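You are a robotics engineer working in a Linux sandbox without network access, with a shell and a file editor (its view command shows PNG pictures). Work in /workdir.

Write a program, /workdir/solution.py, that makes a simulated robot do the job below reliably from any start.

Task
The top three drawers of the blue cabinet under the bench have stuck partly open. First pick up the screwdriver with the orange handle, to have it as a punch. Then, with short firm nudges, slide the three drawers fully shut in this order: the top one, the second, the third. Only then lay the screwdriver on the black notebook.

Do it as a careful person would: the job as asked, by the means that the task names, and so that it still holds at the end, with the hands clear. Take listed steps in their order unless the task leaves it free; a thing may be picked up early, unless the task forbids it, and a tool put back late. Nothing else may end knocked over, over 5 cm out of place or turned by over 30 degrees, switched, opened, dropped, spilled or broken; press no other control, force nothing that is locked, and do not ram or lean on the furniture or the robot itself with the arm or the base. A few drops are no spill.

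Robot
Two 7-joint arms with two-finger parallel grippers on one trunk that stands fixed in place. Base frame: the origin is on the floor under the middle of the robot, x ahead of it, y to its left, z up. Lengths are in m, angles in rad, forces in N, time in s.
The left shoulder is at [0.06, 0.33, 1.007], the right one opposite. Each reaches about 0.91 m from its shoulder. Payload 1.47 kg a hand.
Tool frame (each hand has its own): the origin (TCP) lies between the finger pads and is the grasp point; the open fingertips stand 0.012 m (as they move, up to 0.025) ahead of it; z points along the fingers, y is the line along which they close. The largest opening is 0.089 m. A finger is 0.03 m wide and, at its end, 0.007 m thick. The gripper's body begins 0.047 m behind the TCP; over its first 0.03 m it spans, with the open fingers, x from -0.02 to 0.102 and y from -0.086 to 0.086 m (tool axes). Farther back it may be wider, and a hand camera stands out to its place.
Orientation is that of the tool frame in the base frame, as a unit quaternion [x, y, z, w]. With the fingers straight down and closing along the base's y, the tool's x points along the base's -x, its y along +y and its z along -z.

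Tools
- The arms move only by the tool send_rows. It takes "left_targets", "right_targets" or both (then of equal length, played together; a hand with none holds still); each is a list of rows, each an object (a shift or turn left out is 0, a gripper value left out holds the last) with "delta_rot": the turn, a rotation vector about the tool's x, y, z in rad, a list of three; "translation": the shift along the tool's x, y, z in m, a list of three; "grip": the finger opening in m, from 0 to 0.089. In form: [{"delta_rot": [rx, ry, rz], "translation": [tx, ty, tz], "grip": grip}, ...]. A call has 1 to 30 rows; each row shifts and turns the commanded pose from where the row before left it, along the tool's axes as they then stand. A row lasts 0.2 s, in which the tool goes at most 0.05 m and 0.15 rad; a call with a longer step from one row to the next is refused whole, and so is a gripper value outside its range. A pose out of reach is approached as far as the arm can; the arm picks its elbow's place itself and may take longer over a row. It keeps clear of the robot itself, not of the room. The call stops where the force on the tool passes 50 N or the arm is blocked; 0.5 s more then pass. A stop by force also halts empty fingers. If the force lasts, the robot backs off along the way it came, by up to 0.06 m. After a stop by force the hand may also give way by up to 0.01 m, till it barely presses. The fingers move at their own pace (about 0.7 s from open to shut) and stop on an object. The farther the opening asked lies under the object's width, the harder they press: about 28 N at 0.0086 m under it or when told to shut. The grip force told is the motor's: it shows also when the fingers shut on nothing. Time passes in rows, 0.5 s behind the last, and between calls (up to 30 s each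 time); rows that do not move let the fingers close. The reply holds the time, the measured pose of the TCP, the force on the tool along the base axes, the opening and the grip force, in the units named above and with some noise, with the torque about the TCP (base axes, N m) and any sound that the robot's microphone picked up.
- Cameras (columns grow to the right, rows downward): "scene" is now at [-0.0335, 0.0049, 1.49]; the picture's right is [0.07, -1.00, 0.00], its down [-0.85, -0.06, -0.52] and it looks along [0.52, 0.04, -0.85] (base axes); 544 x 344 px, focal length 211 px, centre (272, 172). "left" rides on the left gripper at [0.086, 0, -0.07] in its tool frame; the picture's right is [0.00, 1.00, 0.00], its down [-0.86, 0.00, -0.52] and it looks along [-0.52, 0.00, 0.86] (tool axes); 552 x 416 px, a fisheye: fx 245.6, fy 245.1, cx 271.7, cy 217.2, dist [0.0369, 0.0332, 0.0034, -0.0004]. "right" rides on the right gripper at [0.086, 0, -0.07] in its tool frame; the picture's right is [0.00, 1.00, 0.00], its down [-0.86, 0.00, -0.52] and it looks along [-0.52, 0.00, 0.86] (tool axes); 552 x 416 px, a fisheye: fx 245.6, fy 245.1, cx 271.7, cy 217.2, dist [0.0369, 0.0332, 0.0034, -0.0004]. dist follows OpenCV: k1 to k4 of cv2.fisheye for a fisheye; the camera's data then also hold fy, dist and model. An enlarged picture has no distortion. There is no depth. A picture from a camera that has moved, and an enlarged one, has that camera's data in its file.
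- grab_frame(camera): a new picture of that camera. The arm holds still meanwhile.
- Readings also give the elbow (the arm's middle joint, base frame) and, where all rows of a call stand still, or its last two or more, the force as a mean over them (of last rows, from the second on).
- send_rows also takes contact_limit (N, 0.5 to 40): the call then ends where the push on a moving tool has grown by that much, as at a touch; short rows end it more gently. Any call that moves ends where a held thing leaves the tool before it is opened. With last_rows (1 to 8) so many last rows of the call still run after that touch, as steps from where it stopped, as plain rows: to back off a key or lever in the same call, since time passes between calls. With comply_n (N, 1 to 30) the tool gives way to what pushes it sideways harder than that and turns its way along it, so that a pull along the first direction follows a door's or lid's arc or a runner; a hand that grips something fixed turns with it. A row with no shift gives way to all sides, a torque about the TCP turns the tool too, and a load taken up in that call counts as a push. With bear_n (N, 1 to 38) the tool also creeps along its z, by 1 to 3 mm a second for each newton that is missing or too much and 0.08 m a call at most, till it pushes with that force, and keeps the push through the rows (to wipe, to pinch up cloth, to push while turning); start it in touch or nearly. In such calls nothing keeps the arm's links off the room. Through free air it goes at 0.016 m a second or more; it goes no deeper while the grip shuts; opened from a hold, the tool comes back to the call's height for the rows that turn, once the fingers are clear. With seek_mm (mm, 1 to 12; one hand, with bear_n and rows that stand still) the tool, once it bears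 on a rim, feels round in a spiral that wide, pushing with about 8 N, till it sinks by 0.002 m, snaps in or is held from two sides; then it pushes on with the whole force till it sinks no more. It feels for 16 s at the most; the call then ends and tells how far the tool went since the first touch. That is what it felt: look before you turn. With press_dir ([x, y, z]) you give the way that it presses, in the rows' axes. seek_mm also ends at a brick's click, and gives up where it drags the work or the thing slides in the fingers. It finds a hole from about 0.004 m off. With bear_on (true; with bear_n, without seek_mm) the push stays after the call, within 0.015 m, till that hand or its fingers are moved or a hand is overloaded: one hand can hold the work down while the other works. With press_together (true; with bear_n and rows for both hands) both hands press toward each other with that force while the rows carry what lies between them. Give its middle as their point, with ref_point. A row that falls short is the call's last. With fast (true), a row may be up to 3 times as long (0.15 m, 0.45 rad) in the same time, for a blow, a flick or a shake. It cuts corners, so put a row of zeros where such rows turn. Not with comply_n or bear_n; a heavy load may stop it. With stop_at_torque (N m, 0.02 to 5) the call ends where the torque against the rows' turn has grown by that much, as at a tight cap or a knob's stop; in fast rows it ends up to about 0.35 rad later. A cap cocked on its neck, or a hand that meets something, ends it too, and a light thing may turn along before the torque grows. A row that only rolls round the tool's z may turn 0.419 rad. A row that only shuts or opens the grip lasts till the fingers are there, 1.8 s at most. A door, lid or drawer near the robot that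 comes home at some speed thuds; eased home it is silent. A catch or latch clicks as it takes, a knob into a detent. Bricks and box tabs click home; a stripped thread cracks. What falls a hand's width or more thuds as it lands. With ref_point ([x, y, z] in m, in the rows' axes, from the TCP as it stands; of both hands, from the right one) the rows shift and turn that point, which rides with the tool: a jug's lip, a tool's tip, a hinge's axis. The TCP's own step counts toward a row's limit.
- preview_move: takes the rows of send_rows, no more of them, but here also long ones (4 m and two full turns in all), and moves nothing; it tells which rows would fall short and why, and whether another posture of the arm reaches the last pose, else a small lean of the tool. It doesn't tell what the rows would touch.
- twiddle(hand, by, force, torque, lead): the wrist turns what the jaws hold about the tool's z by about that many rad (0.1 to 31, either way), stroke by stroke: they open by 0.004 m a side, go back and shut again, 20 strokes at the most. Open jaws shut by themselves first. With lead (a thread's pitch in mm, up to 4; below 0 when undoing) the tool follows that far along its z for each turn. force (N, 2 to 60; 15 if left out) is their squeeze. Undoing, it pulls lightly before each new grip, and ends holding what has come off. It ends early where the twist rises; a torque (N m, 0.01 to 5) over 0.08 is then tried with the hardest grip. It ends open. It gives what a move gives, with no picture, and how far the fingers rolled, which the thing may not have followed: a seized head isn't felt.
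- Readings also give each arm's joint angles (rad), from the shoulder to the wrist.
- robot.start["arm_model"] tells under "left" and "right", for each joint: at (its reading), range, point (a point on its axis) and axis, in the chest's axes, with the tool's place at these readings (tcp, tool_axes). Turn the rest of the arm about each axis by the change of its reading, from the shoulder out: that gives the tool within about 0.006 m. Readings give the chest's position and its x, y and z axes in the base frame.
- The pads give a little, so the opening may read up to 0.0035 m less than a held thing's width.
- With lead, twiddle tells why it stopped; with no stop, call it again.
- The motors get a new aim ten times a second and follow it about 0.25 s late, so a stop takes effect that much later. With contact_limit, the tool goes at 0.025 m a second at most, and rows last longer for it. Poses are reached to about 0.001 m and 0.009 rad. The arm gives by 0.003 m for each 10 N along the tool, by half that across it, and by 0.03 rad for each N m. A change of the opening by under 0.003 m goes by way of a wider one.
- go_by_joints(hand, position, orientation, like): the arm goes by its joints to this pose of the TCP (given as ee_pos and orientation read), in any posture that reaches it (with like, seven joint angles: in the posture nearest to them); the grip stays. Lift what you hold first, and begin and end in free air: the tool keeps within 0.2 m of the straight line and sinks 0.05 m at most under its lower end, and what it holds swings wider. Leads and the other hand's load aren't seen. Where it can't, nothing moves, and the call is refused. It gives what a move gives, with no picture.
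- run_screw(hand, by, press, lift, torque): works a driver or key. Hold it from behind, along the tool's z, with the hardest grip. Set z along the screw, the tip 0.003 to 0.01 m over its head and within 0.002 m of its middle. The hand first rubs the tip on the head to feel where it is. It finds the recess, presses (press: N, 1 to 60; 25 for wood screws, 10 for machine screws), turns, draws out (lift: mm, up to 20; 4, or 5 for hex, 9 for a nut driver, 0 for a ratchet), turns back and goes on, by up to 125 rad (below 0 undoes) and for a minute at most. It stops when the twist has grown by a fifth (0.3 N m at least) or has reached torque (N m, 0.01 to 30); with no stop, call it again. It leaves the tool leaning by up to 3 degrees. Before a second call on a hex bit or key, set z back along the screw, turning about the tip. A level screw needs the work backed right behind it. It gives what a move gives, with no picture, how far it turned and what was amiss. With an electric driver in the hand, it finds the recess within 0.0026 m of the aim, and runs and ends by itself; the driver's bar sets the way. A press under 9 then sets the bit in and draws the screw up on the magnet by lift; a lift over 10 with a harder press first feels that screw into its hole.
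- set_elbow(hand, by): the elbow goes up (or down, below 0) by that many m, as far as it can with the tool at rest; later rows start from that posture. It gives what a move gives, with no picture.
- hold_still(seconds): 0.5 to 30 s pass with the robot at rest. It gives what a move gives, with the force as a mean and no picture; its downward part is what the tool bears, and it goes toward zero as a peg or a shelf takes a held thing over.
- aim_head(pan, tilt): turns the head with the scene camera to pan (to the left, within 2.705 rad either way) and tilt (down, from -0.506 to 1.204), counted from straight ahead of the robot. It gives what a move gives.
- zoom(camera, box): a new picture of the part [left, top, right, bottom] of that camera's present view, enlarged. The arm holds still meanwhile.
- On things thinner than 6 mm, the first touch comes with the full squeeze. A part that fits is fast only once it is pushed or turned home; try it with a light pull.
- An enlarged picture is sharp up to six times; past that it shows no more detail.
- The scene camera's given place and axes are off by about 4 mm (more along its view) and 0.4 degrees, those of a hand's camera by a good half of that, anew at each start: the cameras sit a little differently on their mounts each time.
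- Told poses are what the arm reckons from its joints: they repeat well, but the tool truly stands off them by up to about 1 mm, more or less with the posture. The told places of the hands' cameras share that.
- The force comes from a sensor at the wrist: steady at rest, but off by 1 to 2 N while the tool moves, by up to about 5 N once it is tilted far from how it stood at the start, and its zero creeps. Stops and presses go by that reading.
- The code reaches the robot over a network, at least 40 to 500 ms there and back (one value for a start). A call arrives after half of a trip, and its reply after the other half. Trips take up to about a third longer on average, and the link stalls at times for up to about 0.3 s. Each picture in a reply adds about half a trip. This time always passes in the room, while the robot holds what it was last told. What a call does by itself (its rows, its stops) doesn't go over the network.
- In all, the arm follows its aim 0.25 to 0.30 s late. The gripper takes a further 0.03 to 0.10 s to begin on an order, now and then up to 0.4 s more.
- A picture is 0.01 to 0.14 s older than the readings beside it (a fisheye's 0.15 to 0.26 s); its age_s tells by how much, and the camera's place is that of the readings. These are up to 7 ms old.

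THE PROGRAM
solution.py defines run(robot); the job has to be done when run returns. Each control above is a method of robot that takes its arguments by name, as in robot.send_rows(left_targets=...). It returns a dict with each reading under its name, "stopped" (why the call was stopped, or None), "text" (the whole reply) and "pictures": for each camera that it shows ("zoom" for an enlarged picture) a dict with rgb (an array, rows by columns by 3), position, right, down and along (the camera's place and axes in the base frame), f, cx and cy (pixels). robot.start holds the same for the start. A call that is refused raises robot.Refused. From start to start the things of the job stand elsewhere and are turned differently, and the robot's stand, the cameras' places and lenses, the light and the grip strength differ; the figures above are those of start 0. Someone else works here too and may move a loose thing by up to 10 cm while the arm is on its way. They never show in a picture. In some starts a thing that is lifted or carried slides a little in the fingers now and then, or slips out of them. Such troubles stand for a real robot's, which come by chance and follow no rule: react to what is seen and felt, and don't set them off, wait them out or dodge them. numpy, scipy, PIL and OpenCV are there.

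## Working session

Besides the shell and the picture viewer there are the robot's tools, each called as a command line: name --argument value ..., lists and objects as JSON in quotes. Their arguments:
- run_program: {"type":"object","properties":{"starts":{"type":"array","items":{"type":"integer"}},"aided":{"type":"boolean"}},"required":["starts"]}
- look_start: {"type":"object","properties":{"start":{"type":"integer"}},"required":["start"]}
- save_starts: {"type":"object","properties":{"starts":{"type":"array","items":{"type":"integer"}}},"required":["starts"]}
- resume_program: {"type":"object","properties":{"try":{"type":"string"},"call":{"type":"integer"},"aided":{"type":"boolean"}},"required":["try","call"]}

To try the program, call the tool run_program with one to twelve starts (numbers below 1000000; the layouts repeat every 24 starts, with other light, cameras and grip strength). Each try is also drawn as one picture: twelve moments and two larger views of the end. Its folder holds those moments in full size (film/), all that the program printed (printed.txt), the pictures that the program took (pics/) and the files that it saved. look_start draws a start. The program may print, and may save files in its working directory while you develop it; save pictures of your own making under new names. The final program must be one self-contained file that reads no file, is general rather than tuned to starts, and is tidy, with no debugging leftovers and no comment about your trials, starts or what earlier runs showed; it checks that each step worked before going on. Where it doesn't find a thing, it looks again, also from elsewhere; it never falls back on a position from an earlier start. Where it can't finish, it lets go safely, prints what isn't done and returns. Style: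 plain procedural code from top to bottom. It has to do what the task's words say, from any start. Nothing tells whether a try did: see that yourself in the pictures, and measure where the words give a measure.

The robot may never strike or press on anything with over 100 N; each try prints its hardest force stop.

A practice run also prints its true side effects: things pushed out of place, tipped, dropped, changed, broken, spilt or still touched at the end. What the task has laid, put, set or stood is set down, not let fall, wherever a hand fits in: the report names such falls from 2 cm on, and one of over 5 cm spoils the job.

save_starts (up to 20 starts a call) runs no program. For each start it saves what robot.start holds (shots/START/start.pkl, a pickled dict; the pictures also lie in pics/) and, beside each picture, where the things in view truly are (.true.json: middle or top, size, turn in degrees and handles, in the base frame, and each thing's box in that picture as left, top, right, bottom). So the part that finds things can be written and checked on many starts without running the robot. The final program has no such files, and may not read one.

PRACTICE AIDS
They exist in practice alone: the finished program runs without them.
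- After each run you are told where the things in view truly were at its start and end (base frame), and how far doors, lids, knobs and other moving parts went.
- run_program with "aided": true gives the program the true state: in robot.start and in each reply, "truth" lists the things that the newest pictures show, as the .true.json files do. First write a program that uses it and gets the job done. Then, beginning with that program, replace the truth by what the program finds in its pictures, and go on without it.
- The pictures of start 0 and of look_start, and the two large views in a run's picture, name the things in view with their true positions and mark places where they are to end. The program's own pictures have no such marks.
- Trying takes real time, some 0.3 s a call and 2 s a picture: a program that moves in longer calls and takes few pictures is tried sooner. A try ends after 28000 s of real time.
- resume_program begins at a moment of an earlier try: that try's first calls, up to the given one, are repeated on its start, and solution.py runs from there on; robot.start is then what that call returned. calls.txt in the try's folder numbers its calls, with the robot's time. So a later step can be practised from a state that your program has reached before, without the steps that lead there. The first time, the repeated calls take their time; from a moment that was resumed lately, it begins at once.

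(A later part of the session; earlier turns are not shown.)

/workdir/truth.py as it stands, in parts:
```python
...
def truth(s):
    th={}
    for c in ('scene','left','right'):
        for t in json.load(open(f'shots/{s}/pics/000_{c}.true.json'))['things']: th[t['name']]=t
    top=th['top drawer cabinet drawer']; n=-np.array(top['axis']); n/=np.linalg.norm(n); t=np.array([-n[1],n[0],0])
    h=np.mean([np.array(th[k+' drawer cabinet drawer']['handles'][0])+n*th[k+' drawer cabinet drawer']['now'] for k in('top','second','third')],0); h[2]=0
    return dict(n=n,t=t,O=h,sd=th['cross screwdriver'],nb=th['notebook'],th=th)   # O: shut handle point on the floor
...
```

```bash
cd /workdir; ls; cat src/a_model.py
```

```text
base.py
exp.py
geo.py
hs0.png
hs1.png
hs2.png
hs3.png
m.png
mont.py
pics
runs
sheet0.png
sheet1.png
shots
solution.py
src
start0
summ.py
summ2.py
t_see.py
truth.py
"""Nudge three drawers shut with a screwdriver's tip, then lay the screwdriver on the notebook.

Bench frame: u runs from the bench's front edge into the bench, v along that edge to the left
from the middle of the cabinet, z up from the floor. The screwdriver's pose is a pair: the middle
of its grip and the unit vector toward its tip. Its `hold` is that pair in the tool frame.
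"""
import itertools

import cv2
import numpy as np
from scipy import ndimage
from scipy.optimize import minimize
from scipy.spatial.transform import Rotation

HANDS = ("left", "right")
OTHER = {"left": "right", "right": "left"}
UP = np.array([0.0, 0.0, 1.0])

# Sizes of the furniture and of the things, in m.
BENCH_TOP = 0.90
DRAWERS = ("top", "second", "third")
LIP_MIDDLE = (0.732, 0.660, 0.588)  # height of the front lip of each drawer's pull
LIP_SHUT = 0.021  # how far a shut drawer's lip lies behind the bench's edge
LIP_TALL, PULL_DEEP, PULL_LONG, CABINET_WIDE = 0.024, 0.034, 0.57, 0.63
BOOK_LONG, BOOK_WIDE, BOOK_THICK = 0.21, 0.155, 0.013
TIP, MIDDLE, BUTT = 0.158, 0.056, -0.045  # along the screwdriver, from the middle of its grip
REST_HEIGHT, REST_PITCH = 0.015, 0.065  # it lies with its axis this high and its tip a little down
HANDLE_PARTS = (  # orange or not, and the outline as (place along the axis, radius)
    (True, ((-0.045, 0.007), (-0.0435, 0.0118), (-0.040, 0.015), (-0.035, 0.016), (-0.030, 0.0158))),
    (False, ((-0.030, 0.0158), (0.0, 0.0157), (0.012, 0.0148), (0.022, 0.0133), (0.032, 0.0117))),
    (True, ((0.032, 0.0117), (0.045, 0.0125), (0.051, 0.012), (0.055, 0.009), (0.056, 0.005))),
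)

OPEN_GAP = 0.062  # finger opening round the handle
HELD_GAP = (0.022, 0.039)  # readings that mean the handle is between the fingers
FINGER_AHEAD = 0.0245  # fingertips ahead of the TCP when they hold the handle
HOVER = 0.09  # approaches begin this far back along the fingers
NUDGE, DRAW_BACK, STAND_OFF = 0.025, 0.010, 0.018
MIN_CLEAR = 0.010


class Stuck(Exception):
    """The job cannot go on."""


# ---------------------------------------------------------------- geometry

def unit(vector):
    return vector / np.linalg.norm(vector, axis=-1, keepdims=True)


def heading(yaw, pitch=0.0):
    """Unit vectors at a yaw about the vertical and a pitch below the level."""
    yaw, pitch = np.broadcast_arrays(yaw, pitch)
    return np.stack([np.cos(yaw) * np.cos(pitch), np.sin(yaw) * np.cos(pitch), -np.sin(pitch)], -1)


def yaw_of(vector):
    return np.arctan2(vector[..., 1], vector[..., 0])


def level_axes(yaw):
    return Rotation.from_euler("z", yaw).as_matrix()


def wrap(angle):
    return (angle + np.pi) % (2 * np.pi) - np.pi


def combinations(*values):
    """All combinations of the values, as one array for each argument."""
    return np.array(list(itertools.product(*values)), float).T


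def from_bench(job, u, v, z):
    return job["origin"] + np.stack(np.broadcast_arrays(u, v, z), -1) @ level_axes(job["yaw"]).T


def to_bench(job, points):
    return (points - job["origin"]) @ level_axes(job["yaw"])


def hand_rotation(hold_axis, axis, roll):
    """Tool orientations that lay the held axis along `axis`, rolled about it from fingers-down."""
    level = unit(np.cross(UP, axis)) * -np.sign(hold_axis[0])
    roll = np.asarray(roll)[..., None]
    closing = level * np.cos(roll) + np.cross(axis, level) * np.sin(roll)
    across = unit(np.array([0.0, 1.0, 0.0]) - hold_axis[1] * hold_axis)
    in_tool = np.array([hold_axis, across, np.cross(hold_axis, across)])
    return np.stack(np.broadcast_arrays(axis, closing, np.cross(axis, closing)), -1) @ in_tool


# ---------------------------------------------------------------- the arms

def build_arm(start, hand):
    """Joint axes in the base frame, and balls (link, centre, radius) that enclose the links."""
    model = start["arm_model"][hand]
    chest, turn = np.array(start["chest position"]), np.array(start["chest axes"]).T
    point, axis = np.array(model["point"]) @ turn.T + chest, unit(np.array(model["axis"]) @ turn.T)
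    tool = Rotation.from_matrix(turn @ np.array(model["tool_axes"]).T).as_matrix()
    shoulder, elbow, wrist, flange = point[[1, 3, 4, 6]]
    knee = wrist + (elbow - wrist) @ axis[4] * axis[4]
    crown = flange + (wrist - flange) @ tool[:, 2] * tool[:, 2]
    balls = [(0, shoulder - drop * UP, 0.06) for drop in (0.0, 0.08, 0.16, 0.23)]
    balls += [(2, shoulder + part * (elbow - shoulder), 0.055) for part in (0.55, 0.8, 1.0)]
    balls += [(3, knee + part * (wrist - knee), 0.05) for part in (0.15, 0.3, 0.45)]
    balls += [(5, wrist, 0.045), (5, crown, 0.05), (5, (crown + flange) / 2, 0.045), (5, flange, 0.042)]
    for side in (-1, 1):
        balls += [(1, shoulder + part * (point[2] - shoulder) + side * 0.07 * axis[1], 0.055) for part in (0, 0.35)]
        balls += [(3, centre + side * 0.06 * axis[3], 0.05) for centre in (elbow, knee)]
        balls += [(4, knee + part * (wrist - knee) + side * wide * axis[5], 0.043)
                  for part, wide in ((0.6, 0.02), (0.8, 0.04), (1.0, 0.05))]
    link, centre, radius = map(np.array, zip(*sorted(balls, key=lambda ball: ball[0])))
    return {"at": np.array(model["at"]), "range": np.array(model["range"]), "point": point, "axis": axis,
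            "skew": [np.cross(np.eye(3), a) for a in axis], "tcp": turn @ model["tcp"] + chest, "tool": tool,
            "link": link, "centre": centre, "radius": radius}


def link_poses(arm, joints):
    """Rotation and shift of each link away from the model's posture, for any array of postures."""
    turn, shift, poses = np.eye(3), np.zeros(3), []
    for j, skew in enumerate(arm["skew"]):
        angle = (joints[..., j] - arm["at"][j])[..., None, None]
        after = turn @ (np.eye(3) + np.sin(angle) * skew + (1 - np.cos(angle)) * (skew @ skew))
        turn, shift = after, shift + (turn - after) @ arm["point"][j]
        poses.append((turn, shift))
    return poses


def tool_pose(arm, joints):
    turn, shift = link_poses(arm, joints)[-1]
    return turn @ arm["tcp"] + shift, turn @ arm["tool"]


def converge(arm, joints, position, rotation, steps):
    """Least-motion inverse kinematics from the given postures; also tells which of them arrived."""
    for _ in range(steps):
        poses = link_poses(arm, joints)
        tcp, now = poses[-1][0] @ arm["tcp"] + poses[-1][1], poses[-1][0] @ arm["tool"]
        axes = np.stack([turn @ a for (turn, _), a in zip(poses, arm["axis"])], -2)
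        pivots = np.stack([turn @ p + shift for (turn, shift), p in zip(poses, arm["point"])], -2)
        rates = np.concatenate([np.cross(axes, tcp[..., None, :] - pivots), 0.3 * axes], -1)
        error = np.concatenate([position - tcp, 0.15 * np.cross(now, rotation, axis=-2).sum(-1)], -1)
        step = (rates @ np.linalg.solve(rates.swapaxes(-1, -2) @ rates + 2e-4 * np.eye(6), error[..., None]))[..., 0]
        joints = joints + step / np.maximum(1, np.abs(step).max(-1, keepdims=True) / 0.5)
    facing = (now * rotation).sum((-1, -2)) > 2.9
    return joints, facing & (np.linalg.norm(error, axis=-1) < 0.002)


def postures(arm, position, rotation):
    """For each pose, several postures that reach it, with the elbow up and swung to either side."""
    swing = np.array([0.0, -0.6, 0.6, -1.2, 1.2])
    joints = np.tile([0.0, 0.5, 0.0, 1.7, 0.0, 1.1, 0.0], (len(position), len(swing), 1))
    position, rotation = position[:, None], rotation[:, None]
    joints[..., 0] = yaw_of(position - arm["point"][0]) * arm["axis"][0][2] + swing
    joints[..., 2] = -swing
    twist = tool_pose(arm, joints)[1].swapaxes(-1, -2) @ rotation
    joints[..., 6] = (np.arctan2(twist[..., 1, 0] - twist[..., 0, 1], twist[..., 0, 0] + twist[..., 1, 1])
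                      * (arm["axis"][6] @ arm["tool"][:, 2]))
    return converge(arm, joints, position, rotation, 16)


def hand_balls(gap, hold=None):
    """Balls round a hand and what it holds, in the tool frame: x, y, z, radius, and 1 for a part that may touch."""
    balls = [(0, 0, -0.10, 0.036, 0), (0, 0, -0.068, 0.026, 0), (-0.047, 0, -0.088, 0.024, 0),
             (-0.047, 0, -0.11, 0.024, 0), (0.093, 0, -0.081, 0.022, 0), (0.062, 0, -0.10, 0.014, 0)]
    for side in (-1, 1):
        balls += [(0, side * 0.048, -0.165, 0.018, 0), (0, side * 0.02, -0.135, 0.04, 0),
                  (0, side * 0.025, -0.10, 0.036, 0), (0, side * 0.03, -0.068, 0.026, 0),
                  (0, side * (gap / 2 + 0.028), -0.05, 0.02, 0), (0, side * (gap / 2 + 0.01), -0.022, 0.018, 0)]
        balls += [(x, side * (gap / 2 + 0.004), z, 0.01, 1) for x in (-0.008, 0.008) for z in (-0.002, 0.014)]
    if hold is not None:
        balls += [(*(hold[0] + along * hold[1]), 0.018, 1) for along in (-0.03, -0.005, 0.02, 0.043)]
        balls += [(*(hold[0] + along * hold[1]), 0.004, 1) for along in np.linspace(0.07, TIP - 0.003, 5)]
    return np.array(balls)


def arm_centres(arm, joints):
    poses = link_poses(arm, joints)
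    return np.concatenate([arm["centre"][arm["link"] == j] @ turn.swapaxes(-1, -2) + shift[..., None, :]
                           for j, (turn, shift) in enumerate(poses[:6])], -2)


def hand_centres(balls, position, rotation):
    return balls[:, :3] @ rotation.swapaxes(-1, -2) + position[..., None, :]


def joints_now(job, hand):
    return np.array(job["reading"][hand + "_joint angles"])


def pose_now(job, hand):
    reading = job["reading"]
    return np.array(reading[hand + "_ee_pos"]), Rotation.from_quat(reading[hand + "_orientation"]).as_matrix()


def balls_now(job, hand):
    return hand_balls(job["reading"][hand + "_finger_gap"], job["hold"] if job["holder"] == hand else None)


def body_now(job, hand):
    """Centres and radii of the balls round a whole arm as it stands."""
    arm, balls = job["arms"][hand], balls_now(job, hand)
    return (np.vstack([arm_centres(arm, joints_now(job, hand)), hand_centres(balls, *pose_now(job, hand))]),
            np.concatenate([arm["radius"], balls[:, 3]]))


# ---------------------------------------------------------------- the room

def obstacles(job, touch=(), openings=None):
    """Boxes to keep clear of, as (origin, axes, low corner, high corner, whether tips may touch it)."""
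    robot, bench = (np.zeros(3), np.eye(3)), (job["origin"], level_axes(job["yaw"]))
    boxes = [("stand", *robot, (-0.14, -0.465, 0.68), (0.163, 0.465, 0.74)),
             ("stand", *robot, (-0.09, -0.09, 0.0), (0.09, 0.09, 0.68)),
             ("mast", *robot, (-0.14, -0.035, 0.74), (-0.065, 0.035, 1.45)),
             ("head", *robot, (-0.16, -0.08, 1.42), (0.02, 0.08, 1.58)),
             ("cabinet", *bench, (LIP_SHUT, -3, 0.0), (3, 3, 0.82)),
             ("bench", *bench, (0.0, -3, 0.82), (3, 3, BENCH_TOP)),
             ("apparatus", *bench, (0.27, -3, BENCH_TOP), (3, 3, 0.96)),
             ("apparatus", *bench, (0.296, -3, BENCH_TOP), (3, 3, 0.992)),
             ("apparatus", *bench, (0.31, -3, BENCH_TOP), (3, 3, 1.14)),
             ("apparatus", *bench, (0.27, -3, BENCH_TOP), (3, -0.5, 1.16)),
             ("wall", *bench, (0.28, 0.66, BENCH_TOP), (3, 3, 3)),
             ("wall", *bench, (0.48, -3, BENCH_TOP), (3, 3, 3))]
    for name, height, opening in zip(DRAWERS, LIP_MIDDLE, job["openings"] if openings is None else openings):
        boxes.append((name, *bench, (LIP_SHUT - opening, -CABINET_WIDE / 2, height - 0.052),
                      (0.1, CABINET_WIDE / 2, height + 0.018)))
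    if job["book"] is not None:
        boxes.append(("notebook", job["book"][0], level_axes(job["book"][1]),
                      (-BOOK_LONG / 2, -BOOK_WIDE / 2, -BOOK_THICK), (BOOK_LONG / 2, BOOK_WIDE / 2, 0.0)))
    if not touch:
        boxes.append(("loose things", *bench, (0.0, -3, BENCH_TOP), (3, 3, BENCH_TOP + 0.04)))
    return [(origin, axes, np.array(low), np.array(high), name in touch) for name, origin, axes, low, high in boxes]


def box_clearance(boxes, centres, radii, may_touch):
    least = np.full(centres.shape[:-2], np.inf)
    for origin, axes, low, high, touchable in boxes:
        local = (centres.reshape(-1, 3) - origin) @ axes
        outside = local - np.clip(local, low, high)
        distance = np.sqrt(np.einsum("ij,ij->i", outside, outside)).reshape(centres.shape[:-1]) - radii
        least = np.minimum(least, (distance + touchable * may_touch).min(-1))
    return least


def ball_clearance(centres, radii, others, other_radii):
    squares = ((centres ** 2).sum(-1)[..., None] + (others ** 2).sum(-1)[..., None, :]
               - 2 * centres @ others.swapaxes(-1, -2))
    return (np.sqrt(np.abs(squares)) - radii[:, None] - other_radii).min((-1, -2))


def clearance(job, hand, joints, balls, boxes, other_arm=True):
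    """Least distance of an arm in these postures from the room, from itself and from the other arm."""
    arm = job["arms"][hand]
    centres = np.concatenate([arm_centres(arm, joints), hand_centres(balls, *tool_pose(arm, joints))], -2)
    radii = np.concatenate([arm["radius"], balls[:, 3]])
    may_touch = np.concatenate([np.zeros(len(arm["radius"])), balls[:, 4]])
    upper, inner, wrist = np.searchsorted(arm["link"], [1, 3, 4])
    least = np.minimum(box_clearance(boxes, centres[..., upper:, :], radii[upper:], may_touch[upper:]),
                       ball_clearance(centres[..., wrist:, :], radii[wrist:], centres[..., :inner, :], radii[:inner]))
    others, other_radii = (part if other_arm else part[:upper] for part in body_now(job, OTHER[hand]))
    return np.minimum(least, ball_clearance(centres, radii, others, other_radii) - 0.02)
```

```bash
cd /workdir; cat src/b_see.py; cat t_see.py; cat truth.py; cat base.py
```

```text
# ---------------------------------------------------------------- seeing

def project(picture, points):
    """Pixels of points in a hand's fisheye picture, and their angles off its axis."""
    offset = points - picture["position"]
    x, y, z = offset @ picture["right"], offset @ picture["down"], offset @ picture["along"]
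    radius = np.hypot(x, y) + 1e-9
    angle = np.arctan2(radius, z)
    scale = angle * np.polyval([*picture["dist"][::-1], 1], angle ** 2) / radius
    return np.stack([picture["cx"] + picture["f"] * scale * x, picture["cy"] + picture["fy"] * scale * y], -1), angle


def sample(job, picture, image, points):
    """What `image` shows at a grid of points; NaN where they are out of view or behind the robot."""
    pixels, angle = project(picture, points)
    values = cv2.remap(image.astype(np.float32), pixels.astype(np.float32), None, cv2.INTER_LINEAR,
                       borderValue=float("nan"))
    centres, radii = (np.concatenate(parts) for parts in zip(*(body_now(job, hand) for hand in HANDS)))
    offset = centres - picture["position"]
    distance = np.linalg.norm(offset, axis=1)
    ahead = (distance > 0.05) & (distance > radii) & (offset @ picture["along"] > 0)
    cosines = unit(points - picture["position"]) @ unit(offset[ahead]).T
    hidden = (cosines > np.sqrt(1 - (radii[ahead] / distance[ahead]) ** 2)).any(-1)
    values[hidden | (angle > 1.08)] = np.nan
    return values


def log_colours(picture):
    """Logarithms of red, green and blue, with the picture's colour cast taken out."""
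    colours = np.log(cv2.GaussianBlur(picture["rgb"].astype(np.float32), (0, 0), 0.6) + 6)
    grey = colours.mean(-1, keepdims=True)
    lit = (grey[..., 0] > np.percentile(grey, 50)) & (picture["rgb"].max(-1) < 252)
    return colours - np.median((colours - grey)[lit], axis=0)


def blueness(picture):
    red, _, blue = np.moveaxis(log_colours(picture), -1, 0)
    return ((blue - red > 0.4) & (red < np.log(75))).astype(np.float32)


def orangeness(picture):
    red, green, blue = np.moveaxis(log_colours(picture), -1, 0)
    hue_fits = (red - green > 0.45 * (green - blue)) & (green - blue > 0.2 * (red - green)) & (red > np.log(40))
    return np.clip((red - blue - 0.35) / 0.3, 0, 1) * (hue_fits & (red - green > 0.2))


def known_mean(values, axis):
    return np.nansum(values, axis) / np.maximum(np.isfinite(values).sum(axis), 1)


def find_bench(job, pictures):
    """Set the bench frame by the longest straight step from dark to bright at the height of the bench top."""
    cell = 0.004
    x, y = np.meshgrid(np.arange(-0.4, 1.4, cell), np.arange(-1.2, 1.2, cell), indexing="ij")
    plans = [sample(job, picture, log_colours(picture).mean(-1), np.stack([x, y, np.full_like(x, BENCH_TOP)], -1))
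             for picture in pictures]
    u, v = np.meshgrid(np.arange(0.2, 0.95, cell), np.arange(-0.9, 0.9, 0.012), indexing="ij")
    best = (0.0, 0.0, 0.0)
    for yaw in np.radians(np.arange(-75, 75.1, 1.0)):
        rows = ((u * np.cos(yaw) - v * np.sin(yaw) - x[0, 0]) / cell).astype(np.float32)
        columns = ((u * np.sin(yaw) + v * np.cos(yaw) - y[0, 0]) / cell).astype(np.float32)
        strips = np.array([cv2.remap(plan, columns, rows, cv2.INTER_LINEAR, borderValue=float("nan"))
                           for plan in plans])
        steps = np.nansum(np.clip(strips[:, 4:] - strips[:, :-4], -0.6, 0.6), (0, 2))
        best = max(best, (steps.max(), yaw, u[np.argmax(steps) + 2, 0]))
    job["yaw"], job["origin"] = best[1], best[2] * heading(best[1])
    if not refine_edge(job, pictures):
        return False
    u, v = np.meshgrid(np.arange(-0.16, -0.01, cell), np.arange(-1.0, 1.0, cell), indexing="ij")
    blue = sum(np.nan_to_num(sample(job, picture, blueness(picture), from_bench(job, u + 0.06, v, LIP_MIDDLE[0])))
               for picture in pictures)
    cover = ndimage.uniform_filter1d(np.minimum(blue.sum(0), 3) / 3, int(CABINET_WIDE / cell))
    job["origin"] = from_bench(job, 0.0, np.median(v[0, cover > cover.max() - 0.02]), 0.0)
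    return cover.max() > 0.4


def refine_edge(job, pictures):
    """Fit the bench frame closely to the edge of the bench top."""
    u, v = np.meshgrid(np.arange(-0.02, 0.0205, 0.001), np.arange(-0.6, 0.6, 0.01), indexing="ij")
    found = []
    for picture in pictures:
        light = sample(job, picture, picture["rgb"].mean(-1), from_bench(job, u, v, BENCH_TOP))
        for profile, along in zip(light.T, v[0]):
            if np.isfinite(profile).all() and profile[-8:].mean() > 1.5 * profile[:12].mean():
                slope = ndimage.gaussian_filter1d(profile, 1.5, order=1)
                weight = np.maximum(slope - 0.6 * slope.max(), 0)
                found.append((along, weight @ u[:, 0] / weight.sum()))
    if len(found) < 25:
        return False
    along, depth = np.array(found).T
    weight = np.ones(len(found))
    for _ in range(6):
        slope, offset = np.polyfit(along, depth, 1, w=weight)
        weight = 1 / np.hypot(1, (depth - slope * along - offset) / 0.001)
    job["origin"], job["yaw"] = from_bench(job, offset, 0.0, 0.0), job["yaw"] - np.arctan(slope)
    return True


def find_openings(job, picture):
    """How far each drawer stands out, from the silver bands of the pulls under the bench; None if unclear."""
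    eye_u, _, eye_z = to_bench(job, picture["position"])
    slopes = np.arange((0.05 - eye_u) / (eye_z - 0.775), (-0.2 - eye_u) / (eye_z - 0.55), -0.001)
    slope, v = np.meshgrid(slopes, np.linspace(-0.22, 0.22, 45), indexing="ij")
    red = sample(job, picture, log_colours(picture)[..., 0], from_bench(job, eye_u + slope * (eye_z - 0.66), v, 0.66))
    seen = np.isfinite(red).sum(1) >= 5
    if seen.mean() < 0.7:
        return None
    profile = np.interp(np.arange(len(red)), np.flatnonzero(seen), np.nanmedian(red[seen], 1))
    bright = profile > (np.percentile(profile, 4) + np.percentile(profile, 96)) / 2
    bands = [band for band, in ndimage.find_objects(ndimage.label(bright)[0])
             if band.start > 0 and band.stop - band.start > 10]
    if len(bands) < len(DRAWERS):
        return None
    openings = []
    for band, height in zip(bands, LIP_MIDDLE):
        if band.stop == len(slopes):
            return None
        lip = eye_u + (slopes[band.stop - 1] - 0.0005) * (eye_z - height + LIP_TALL / 2)
        back = eye_u + (slopes[band.start] + 0.0005) * (eye_z - height - LIP_TALL / 2)
        if back - lip > PULL_DEEP + 0.012 or lip > LIP_SHUT + 0.012:
            return None
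        openings.append(LIP_SHUT - lip)
    return np.array(openings)


def centre_cabinet(job, picture, opening):
    """Move the bench frame along the edge to the middle of the top pull, where silver lies before blue."""
    cell, lip, top = 0.003, LIP_SHUT - opening, LIP_MIDDLE[0] + LIP_TALL / 2
    u, v = np.meshgrid(np.linspace(0.008, 0.026, 5), np.arange(-0.6, 0.6, cell), indexing="ij")
    red = log_colours(picture)[..., 0]
    step = known_mean(sample(job, picture, red, from_bench(job, lip + u, v, top))
                      - sample(job, picture, red, from_bench(job, lip + PULL_DEEP + u, v, top)), 0)
    cover = ndimage.uniform_filter1d(np.clip(step, 0, 0.8) / 0.8, int(PULL_LONG / cell))
    job["origin"] = from_bench(job, 0.0, v[0, np.argmax(cover)], 0.0)
    return cover.max() > 0.75


def find_notebook(job, picture):
    """Middle of the top and yaw of the long side of the dark rectangle on the bench; None if unseen."""
    cell, top = 0.004, BENCH_TOP + BOOK_THICK
    grey = log_colours(picture).mean(-1)
    u, v = np.meshgrid(np.arange(-0.06, 0.34, cell), np.arange(-0.85, 0.85, cell), indexing="ij")
    plan = sample(job, picture, grey, from_bench(job, u, v, top))
    plan[(u < 0.0) | (u > 0.265)] = np.nan
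    side, along = np.repeat([[1, 0], [0, 1], [-1, 0], [0, -1]], 16, axis=0), np.tile(np.linspace(-0.9, 0.9, 16), 4)
    outline = (side + along[:, None] * side[:, ::-1]) * [BOOK_LONG / 2, BOOK_WIDE / 2]

    def contrast(middle, yaw, reach):
        turn = level_axes(yaw)[:2, :2]
        inside, outside = (ndimage.map_coordinates(
            plan, np.moveaxis((middle[..., None, :] + (outline + way * reach * side) @ turn.T - [u[0, 0], v[0, 0]])
                              / cell, -1, 0), order=1, cval=np.nan) for way in (-1, 1))
        return np.clip(outside - inside, -0.45, 0.45) / 0.45

    middles = np.stack([u, v], -1)[25:75:2, ::2].reshape(-1, 2)
    scores = [(np.nansum(contrast(middles, yaw, 0.012), -1), yaw) for yaw in np.radians(np.arange(0, 180, 6))]
    score, yaw = max(scores, key=lambda pair: pair[0].max())
    start = np.array([*middles[np.argmax(score)], yaw])
    fit = minimize(lambda pose: -np.nansum(contrast(pose[:2], pose[2], 0.005)), start, method="Nelder-Mead",
                   options={"initial_simplex": np.vstack([start, start + np.diag([0.006, 0.006, 0.06])])}).x
    edges = contrast(fit[:2], fit[2], 0.009).reshape(4, -1)
    plain = np.nansum(edges, 1) > 4
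    if np.nansum(edges) < 22 or np.nanmean(edges) < 0.65 or not (plain[::2].any() and plain[1::2].any()):
        return None
    return from_bench(job, fit[0], fit[1], top), job["yaw"] + fit[2]


def fit_handle(picture, pose_of, starts, steps):
    """Fit a drawing of the handle to the orange in a picture. Gives the pose and the share of the drawing that fits."""
    ring = np.linspace(0, 2 * np.pi, 20, endpoint=False)[:, None, None]
    along, radius = np.array([outline for _, outline in HANDLE_PARTS]).reshape(-1, 2).T[..., None]

    def outlines(values):
        middle, axis = pose_of(values)
        across = unit(np.cross(axis, picture["position"] - middle))
        points = middle + along * axis + radius * (np.cos(ring) * across + np.sin(ring) * np.cross(axis, across))
        pixels = project(picture, points)[0].swapaxes(0, 1).reshape(len(HANDLE_PARTS), -1, 2)
        distances = np.abs(along.reshape(len(HANDLE_PARTS), -1).mean(1) - (picture["position"] - middle) @ axis)
        return pixels, np.argsort(-distances)

    corners = np.concatenate([outlines(start)[0].reshape(-1, 2) for start in starts])
    size = np.ptp(corners, axis=0)
    low, scale = corners.min(0) - 0.2 * size.max(), 300 / size.max()
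    shape = tuple(int(n) for n in (size + 0.4 * size.max()) * scale)
    gain = cv2.warpAffine(2 * orangeness(picture).astype(np.float32) - 1,
                          np.column_stack([scale * np.eye(2), -scale * low]), shape)

    def drawing(values):
        pixels, far_to_near = outlines(values)
        canvas = np.zeros(gain.shape, np.uint8)
        for part in far_to_near:
            hull = cv2.convexHull(np.round(np.clip((pixels[part] - low) * scale, -2000, 2000) * 16).astype(np.int32))
            cv2.fillConvexPoly(canvas, hull, (part + 1) * HANDLE_PARTS[part][0], shift=4)
        return canvas

    def misfit(values):
        canvas = drawing(values)
        return -cv2.mean(gain, canvas)[0] * cv2.countNonZero(canvas)

    def descend(start, reach):
        simplex = np.vstack([start, start + reach * np.diag(steps)])
        return minimize(misfit, start, method="Nelder-Mead",
                        options={"initial_simplex": simplex, "xatol": 2e-4, "fatol": 3, "maxfev": 300}).x

    best = descend(min((descend(start, 1) for start in sorted(starts, key=misfit)[:3]), key=misfit), -0.5)
    canvas = drawing(best)
    shares = [(gain[canvas == label] > 0).sum() / max((canvas == label).sum(), 1) for label in (1, 3)]
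    return pose_of(best), min(shares), -misfit(best) / scale ** 2


def on_notebook(job, point, margin=0.0):
    if job["book"] is None:
        return False
    local = (point - job["book"][0]) @ level_axes(job["book"][1])
    return (np.abs(local[..., :2]) < np.array([BOOK_LONG, BOOK_WIDE]) / 2 - margin).all(-1)


def find_screwdriver(job, picture):
    """Pose of the screwdriver lying on the bench, from its two orange ends; None if unseen."""
    cell = 0.002
    u, v = np.meshgrid(np.arange(-0.05, 0.36, cell), np.arange(-0.85, 0.85, cell), indexing="ij")
    points = from_bench(job, u, v, BENCH_TOP + REST_HEIGHT)
    labels, count = ndimage.label(np.nan_to_num(sample(job, picture, orangeness(picture), points)) > 0.5)
    spots = [points[labels == label].mean(0) for label in range(1, count + 1)
             if 1e-4 < (labels == label).sum() * cell ** 2 < 2.5e-3]
    best = (0.0, None)
    for butt, collar in itertools.permutations(spots, 2):
        if 0.06 < np.linalg.norm(collar - butt) < 0.11:
            middle = 0.55 * butt + 0.45 * collar
            height = BENCH_TOP + REST_HEIGHT + BOOK_THICK * on_notebook(job, middle)
            pose, share, area = fit_handle(
                picture, lambda values: (np.array([*values[:2], height]), heading(values[2], REST_PITCH)),
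                [np.array([*middle[:2], yaw_of(collar - butt)])], [0.004, 0.004, 0.06])
            if share > 0.55 and area > best[0]:
                best = (area, pose)
    return best[1]


def find_hold(job, picture, hand, guess):
    """The screwdriver's pose in the tool frame, seen by the hand that holds it; None if unseen."""
    position, rotation = pose_now(job, hand)
    way = np.sign(guess[1][0])

    def pose_of(values):
        axis = np.array([way * np.cos(values[3]), 0.0, np.sin(values[3])])
        return position + rotation @ values[:3], rotation @ axis

    starts = [np.array([*(guess[0] + slide * guess[1]), np.arcsin(guess[1][2]) + pitch])
              for slide in (-0.016, -0.008, 0, 0.008, 0.016) for pitch in (-0.3, -0.15, 0, 0.15, 0.3)]
    (middle, axis), share, _ = fit_handle(picture, pose_of, starts, [0.003, 0.002, 0.003, 0.05])
    if share < 0.5:
        return None
    return (middle - position) @ rotation * [1, 0, 1], axis @ rotation


import time,sys
exec(open('src/a_model.py').read()+open('src/b_see.py').read())
from truth import *
np.set_printoptions(precision=3,suppress=True,linewidth=170)
def mkjob(d): return dict(reading=d,arms={h:build_arm(d,h) for h in HANDS},holder=None,hold=None,book=None,openings=np.array([.08,.1,.12]))
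if __name__=='__main__':
  for s in (range(24) if len(sys.argv)<2 else map(int,sys.argv[1:])):
    d=start(s);T=truth(s);job=mkjob(d);pics=[d['pictures'][h] for h in HANDS]
    t0=time.time();ok=find_bench(job,pics);t1=time.time()
    e=job['origin']-T['O']; out=f"{s:2d} {ok} du {e@T['n']:.4f} dv {e@T['t']:.3f} dyaw {np.degrees(job['yaw']-yaw_of(T['n'])):.2f}"
    for p in pics:
        o=find_openings(job,p); out+=f" |{to_bench(job,p['position'])[0]:.2f} {None if o is None else ((o-[.08,.1,.12])*1000).round()}"
        if o is not None: ok=centre_cabinet(job,p,o[0]); out+=f" {'' if ok else 'X'}{(job['origin']-T['O'])@T['t']*1000:.0f}"
        b=find_notebook(job,p); out+=' nb '+('-' if b is None else f"{((b[0]-T['nb']['centre'])[:2]*1000).round()} {(np.degrees(b[1])-T['nb']['yaw'])%180-90:.0f}")
        c=find_screwdriver(job,p); out+=' sd '+('-' if c is None else f"{((c[0]-T['sd']['handles'][0])[:2]*1000).round()} {np.degrees(wrap(yaw_of(c[1])-np.radians(T['sd']['yaw']))):.0f}")
    print(out,f'{t1-t0:.1f} {time.time()-t1:.1f}')
import json,pickle,numpy as np
def truth(s):
    th={}
    for c in ('scene','left','right'):
        for t in json.load(open(f'shots/{s}/pics/000_{c}.true.json'))['things']: th[t['name']]=t
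    top=th['top drawer cabinet drawer']; n=-np.array(top['axis']); n/=np.linalg.norm(n); t=np.array([-n[1],n[0],0])
    h=np.mean([np.array(th[k+' drawer cabinet drawer']['handles'][0])+n*th[k+' drawer cabinet drawer']['now'] for k in('top','second','third')],0); h[2]=0
    return dict(n=n,t=t,O=h,sd=th['cross screwdriver'],nb=th['notebook'],th=th)   # O: shut handle point on the floor
def start(s): return pickle.load(open(f'shots/{s}/start.pkl','rb'))
import numpy as np, cv2
from scipy.spatial.transform import Rotation as Rot
np.set_printoptions(precision=4,suppress=True,linewidth=150)
S={}
def pose(r,h): return np.array(r[h+'_ee_pos']),Rot.from_quat(r[h+'_orientation']).as_matrix()
def down(yaw):
    c,s=np.cos(yaw),np.sin(yaw)
    return np.array([[-c,-s,0],[-s,c,0],[0,0,-1.]])
def rows_to(p0,R0,p1,R1,step=0.03,turn=0.12):
    w=Rot.from_matrix(R0.T@R1).as_rotvec()
    n=max(1,int(np.ceil(max(np.linalg.norm(p1-p0)/step,np.linalg.norm(w)/turn))))
    out=[]
    for i in range(n):
        R=R0@Rot.from_rotvec(w*i/n).as_matrix()
        out.append({'translation':(R.T@(p1-p0)/n).tolist(),'delta_rot':(w/n).tolist()})
    return out
def show(r,h,tag=''):
    print(tag,'t',r['clock'],'p',r[h+'_ee_pos'],'F',r[h+'_contact_force'],'T',r[h+'_torque'],'gap',r[h+'_finger_gap'],r[h+'_grasp_force'],'q',r[h+'_joint angles'],r['stopped'])
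def send(robot,h,rows,**k):
    for i in range(0,len(rows),30):
        r=robot.send_rows(**{h+'_targets':rows[i:i+30]},**k); S['r']=r
        if r['stopped']: break
    return r
def move(robot,h,p,R=None,step=0.03,**k):
    p0,R0=pose(S['r'],h)
    return send(robot,h,rows_to(p0,R0,np.array(p,float),R0 if R is None else R,step),**k)
def thing(r,name):
    for t in r['truth']:
        if t['name'].startswith(name): return t
```

```bash
cd /workdir; sed -i 's/cv2.fillConvexPoly(canvas, hull, (part + 1) \* HANDLE_PARTS\[part\]\[0\], shift=4)/cv2.fillConvexPoly(canvas, hull, int(part + 1) * HANDLE_PARTS[part][0], shift=4)/' src/b_see.py; time python3 t_see.py 2>&1 | tail -40
```

```text
 0 True du -0.0244 dv 0.010 dyaw 0.18 |-0.13 None nb [-6. -3.] -0 sd [-6. -1.] 1 |-0.33 None nb [-5. -4.] -1 sd [-3.  2.] 2 0.4 2.4
 1 True du -0.0210 dv -0.068 dyaw -0.21 |-0.32 None nb [ 2. -6.] 2 sd - |-0.30 None nb - sd [-3. -3.] -8 0.4 2.3
 2 True du -0.0263 dv -0.002 dyaw -0.43 |-0.17 None nb [-8. -2.] 1 sd [ 6. -0.] 1 |-0.26 None nb [-17.  -9.] -0 sd - 0.4 2.2
 3 True du -0.0324 dv -0.002 dyaw 0.03 |-0.33 None nb [-20.  -4.] -0 sd - |-0.35 None nb - sd - 0.3 2.3
 4 True du -0.0239 dv 0.004 dyaw -0.27 |-0.19 None nb [-6.  3.] 1 sd - |-0.23 None nb [-9. -4.] -1 sd - 0.3 2.2
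 5 True du -0.0255 dv 0.002 dyaw 0.05 |-0.18 None nb [-8. -1.] -0 sd [-4. -2.] 1 |-0.17 None nb [-2. -9.] -1 sd - 0.3 2.2
 6 True du -0.0300 dv -0.006 dyaw -0.54 |-0.38 None nb [-12.  -5.] -1 sd - |-0.41 None nb - sd - 0.4 2.1
 7 True du -0.0253 dv -0.018 dyaw 0.20 |-0.14 None nb [-12.  -8.] -0 sd - |-0.08 None nb [ -3. -13.] -0 sd [-1.  2.] 1 0.3 2.1
 8 True du -0.0231 dv -0.002 dyaw 0.22 |-0.19 None nb [-8. -9.] -2 sd - |-0.21 None nb [-5. -9.] -1 sd [2. 3.] 3 0.3 2.1
 9 True du -0.0238 dv -0.006 dyaw -0.09 |-0.19 None nb [-10.  -7.] -2 sd [-1. -4.] 1 |-0.23 None nb [ -4. -12.] -1 sd - 0.3 2.1
10 True du -0.0241 dv -0.004 dyaw -0.19 |-0.18 None nb [-13.  -4.] -2 sd [-0. -5.] 5 |-0.20 None nb [-13. -11.] -0 sd - 0.3 2.4
11 True du -0.0234 dv 0.002 dyaw 0.12 |-0.18 None nb [-10.  -3.] 1 sd - |-0.19 None nb [-3.  0.] -1 sd - 0.4 2.1
12 True du -0.0261 dv 0.000 dyaw 0.02 |-0.24 None nb [-12.   0.] -1 sd - |-0.26 None nb [-9. -2.] -1 sd - 0.4 2.1
13 True du -0.0233 dv -0.002 dyaw -0.31 |-0.19 None nb [-7. -3.] -3 sd - |-0.20 None nb [-7. -9.] 0 sd - 0.3 2.2
14 True du -0.0263 dv -0.042 dyaw -0.16 |-0.28 None nb - sd [-4.  9.] -4 |-0.34 None nb - sd - 0.3 2.2
15 True du -0.0233 dv -0.004 dyaw 0.37 |-0.30 None nb [-13.   1.] -0 sd [-2.  1.] -0 |-0.06 None nb - sd [ 3. -1.] -1 0.3 2.3
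16 True du -0.0241 dv -0.064 dyaw -0.01 |-0.19 None nb [-5. -6.] 0 sd [-2. -3.] 4 |-0.26 None nb - sd - 0.3 2.2
17 True du -0.0226 dv -0.002 dyaw 0.08 |-0.25 None nb [-9.  1.] -1 sd - |-0.26 None nb [-6. -6.] -1 sd - 0.3 2.1
18 True du -0.0263 dv 0.002 dyaw -0.13 |-0.23 None nb [-12.  -2.] -3 sd - |-0.28 None nb [-12. -14.] 1 sd - 0.3 2.1
19 True du -0.0265 dv -0.004 dyaw -0.28 |-0.30 None nb [-16.   3.] -0 sd - |-0.12 None nb [-26.  -3.] 0 sd - 0.3 2.1
20 True du -0.0238 dv -0.064 dyaw -0.11 |-0.28 None nb [-5. -5.] -1 sd - |-0.35 None nb [-24. -46.] -1 sd - 0.3 2.0
21 True du -0.0250 dv -0.004 dyaw 0.37 |-0.18 None nb [-10.  -3.] 2 sd [-5. -4.] 1 |-0.22 None nb [15. 26.] -89 sd [ 3. -2.] 1 0.3 2.2
22 True du -0.0333 dv -0.050 dyaw 1.18 |0.09 None nb [-3. -1.] -0 sd - |-0.58 None nb - sd - 0.3 2.1
23 True du -0.0268 dv 0.002 dyaw -0.23 |-0.23 None nb [-7. -1.] 0 sd - |-0.29 None nb [-14.  -6.] 1 sd - 0.3 2.1
real	1m0.810s
user	0m57.499s
sys	0m3.417s
```

```bash
cd /workdir; cat exp.py | head -60; ls runs/*/ | head -40; cat runs/009*/calls.txt | head -20; python3 - <<'E'
from truth import *
import numpy as np
np.set_printoptions(precision=3,suppress=True,linewidth=170)
for s in range(24):
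    T=truth(s); n,t=T['n'],T['t']; O=T['O']-0.023*n
    sd=np.array(T['sd']['handles'][0]); nb=np.array(T['nb']['centre'])
    f=lambda p:np.array([(p-O)@n,(p-O)@t])
    print(s,'O',O[:2],'yaw',round(np.degrees(np.arctan2(n[1],n[0]))),'sd',f(sd),round(T['sd']['yaw']),'nb',f(nb),round(T['nb']['yaw']))
E
```

```text
def sdtruth(robot,h,tag):
    r=robot.grab_frame(camera=h); t=thing(r,'cross'); p,R=pose(S['r'],h)
    c=np.array(t['centre']);g=np.array(t['handles'][0]); a=R.T@(g-p); b=R.T@(c-p); S['tip']=a+(b-a)/np.linalg.norm(b-a)*0.158
    print('   ',tag,(S['tip']*1000).round(),'tilt',t['tilt'],[x['now'] for x in r['truth'] if 'drawer' in x['name']][:1])
    return r
def run(robot):
    S['r']=r=robot.start
    h='right'
    sd=thing(r,'cross'); yaw=np.radians(sd['yaw']); g=np.array(sd['handles'][0])
    top=np.array(thing(r,'top')['handles'][0])
    r=robot.go_by_joints(hand='left',position=[0.25,0.6,1.2],orientation=[0,1,0,0],like=[-0.5,-0.4,0,1.8,0,1.7,2.5]); S['r']=r
    r=robot.go_by_joints(hand='right',position=(g+[0,0,0.15]).tolist(),orientation=Rot.from_matrix(down(yaw)).as_quat().tolist(),like=[0.1,0.1,0,1.5,0,1.5,2.6]); S['r']=r; show(r,h)
    robot.grab_frame(camera=h); robot.zoom(camera=h,box=[182,115,362,295])
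    r=move(robot,h,g+[0,0,0.011])
    r=send(robot,h,[{'grip':0.0}]); sdtruth(robot,h,'shut')
    r=move(robot,h,g+[0,0,0.12]); sdtruth(robot,h,'lifted')
    r=move(robot,h,[0.4,-0.1,1.03],down(0)); sdtruth(robot,h,'over')
    x=top[0]
    for yw,pt in [(45,0),(60,0),(0,25),(40,25),(0,40),(45,40),(0,55)]:
        R=Rot.from_euler('zy',[0,pt],degrees=True).as_matrix()
        R=Rot.from_euler('z',yw,degrees=True).as_matrix()@R@down(0)
        p=np.array([x-0.012,0.0,0.746])-R@S['tip']
        r=move(robot,h,p,R); print((yw,pt),r[h+'_joint angles']); sdtruth(robot,h,'before')
        r=move(robot,h,np.array([x-0.012,0.0,0.746])-R@S['tip'],R)
        for k in range(2):
            r=send(robot,h,[{'translation':(R.T@[0.0095,0,0]).tolist()},{},{}]); print('      ',r[h+'_mean force'],r[h+'_torque'],r[h+'_finger_gap'],r.get('heard'))
        rr=sdtruth(robot,h,'pushed')
        r=send(robot,h,[{'translation':(R.T@[-0.02,0,0]).tolist()}]); rr=sdtruth(robot,h,'back')
        x=thing(rr,'top')['handles'][0][0]
runs/002_start1/:
pics

runs/004_start22/:
calls.txt
film
film.png
pics
printed.txt
solution.py

runs/004_start3/:
calls.txt
film
film.png
pics
printed.txt
solution.py

runs/004_start6/:
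calls.txt
film
film.png
pics
printed.txt
solution.py

runs/004_start7/:
calls.txt
film
film.png
pics
printed.txt
solution.py

runs/005_start11/:
calls.txt
film
film.png
pics
1 6.2 s go_by_joints
2 8.8 s go_by_joints
3 9.0 s grab_frame
4 9.4 s zoom
5 12.1 s send_rows
6 13.8 s send_rows
7 14.1 s grab_frame
8 15.8 s send_rows
9 16.0 s grab_frame
10 20.7 s send_rows
11 20.9 s grab_frame
12 23.8 s send_rows
13 24.0 s grab_frame
14 25.3 s send_rows
15 26.7 s send_rows
16 28.0 s send_rows
17 28.3 s grab_frame
18 29.5 s send_rows
19 29.8 s grab_frame
20 31.3 s send_rows
0 O [ 0.622 -0.014] yaw 45 sd [0.022 0.026] 3 nb [0.127 0.245] -31
1 O [0.58 0.  ] yaw 0 sd [ 0.098 -0.152] -68 nb [0.078 0.394] -11
2 O [ 0.48 -0.2 ] yaw 0 sd [0.226 0.172] -82 nb [0.131 0.371] 165
3 O [ 0.63 -0.05] yaw 0 sd [0.172 0.031] -124 nb [0.11  0.225] 169
4 O [ 0.48 -0.1 ] yaw 0 sd [ 0.125 -0.167] 146 nb [0.12  0.259] -174
5 O [ 0.48 -0.2 ] yaw 0 sd [0.115 0.031] -80 nb [0.12  0.367] 30
6 O [ 0.68 -0.2 ] yaw 0 sd [0.153 0.132] 180 nb [0.065 0.41 ] 176
7 O [ 0.38 -0.2 ] yaw 0 sd [0.15 0.1 ] 148 nb [0.174 0.361] 6
8 O [ 0.48 -0.1 ] yaw 0 sd [0.122 0.001] 132 nb [0.091 0.429] -35
9 O [ 0.48 -0.1 ] yaw 0 sd [0.092 0.117] -30 nb [0.08  0.295] -176
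10 O [ 0.48 -0.15] yaw 0 sd [ 0.14  -0.183] 74 nb [0.137 0.322] 119
11 O [ 0.48 -0.2 ] yaw 0 sd [0.091 0.073] 29 nb [0.141 0.45 ] -82
12 O [ 0.48 -0.15] yaw 0 sd [ 0.157 -0.141] -173 nb [0.091 0.251] 135
13 O [ 0.48 -0.05] yaw 0 sd [0.183 0.076] -175 nb [0.151 0.29 ] 156
14 O [ 0.58 -0.1 ] yaw 0 sd [ 0.026 -0.181] 31 nb [0.117 0.485] 134
15 O [ 0.481 -0.056] yaw -45 sd [ 0.08  -0.045] 30 nb [0.15 0.32] 105
16 O [ 0.48 -0.1 ] yaw 0 sd [ 0.125 -0.139] -111 nb [0.119 0.398] 70
17 O [ 0.48 -0.15] yaw 0 sd [ 0.168 -0.182] -153 nb [0.166 0.053] 170
18 O [ 0.53 -0.15] yaw 0 sd [0.071 0.031] -95 nb [0.154 0.372] 161
19 O [ 0.551 -0.056] yaw -45 sd [ 0.125 -0.036] 161 nb [0.128 0.245] 141
20 O [ 0.58 -0.1 ] yaw 0 sd [ 0.1   -0.277] 97 nb [0.12 0.39] 64
21 O [ 0.48 -0.1 ] yaw 0 sd [0.051 0.019] -67 nb [0.177 0.228] 14
22 O [0.445 0.233] yaw 45 sd [ 0.225 -0.247] 133 nb [0.168 0.179] 65
23 O [ 0.53 -0.1 ] yaw 0 sd [ 0.189 -0.082] 98 nb [0.128 0.204] -89
```

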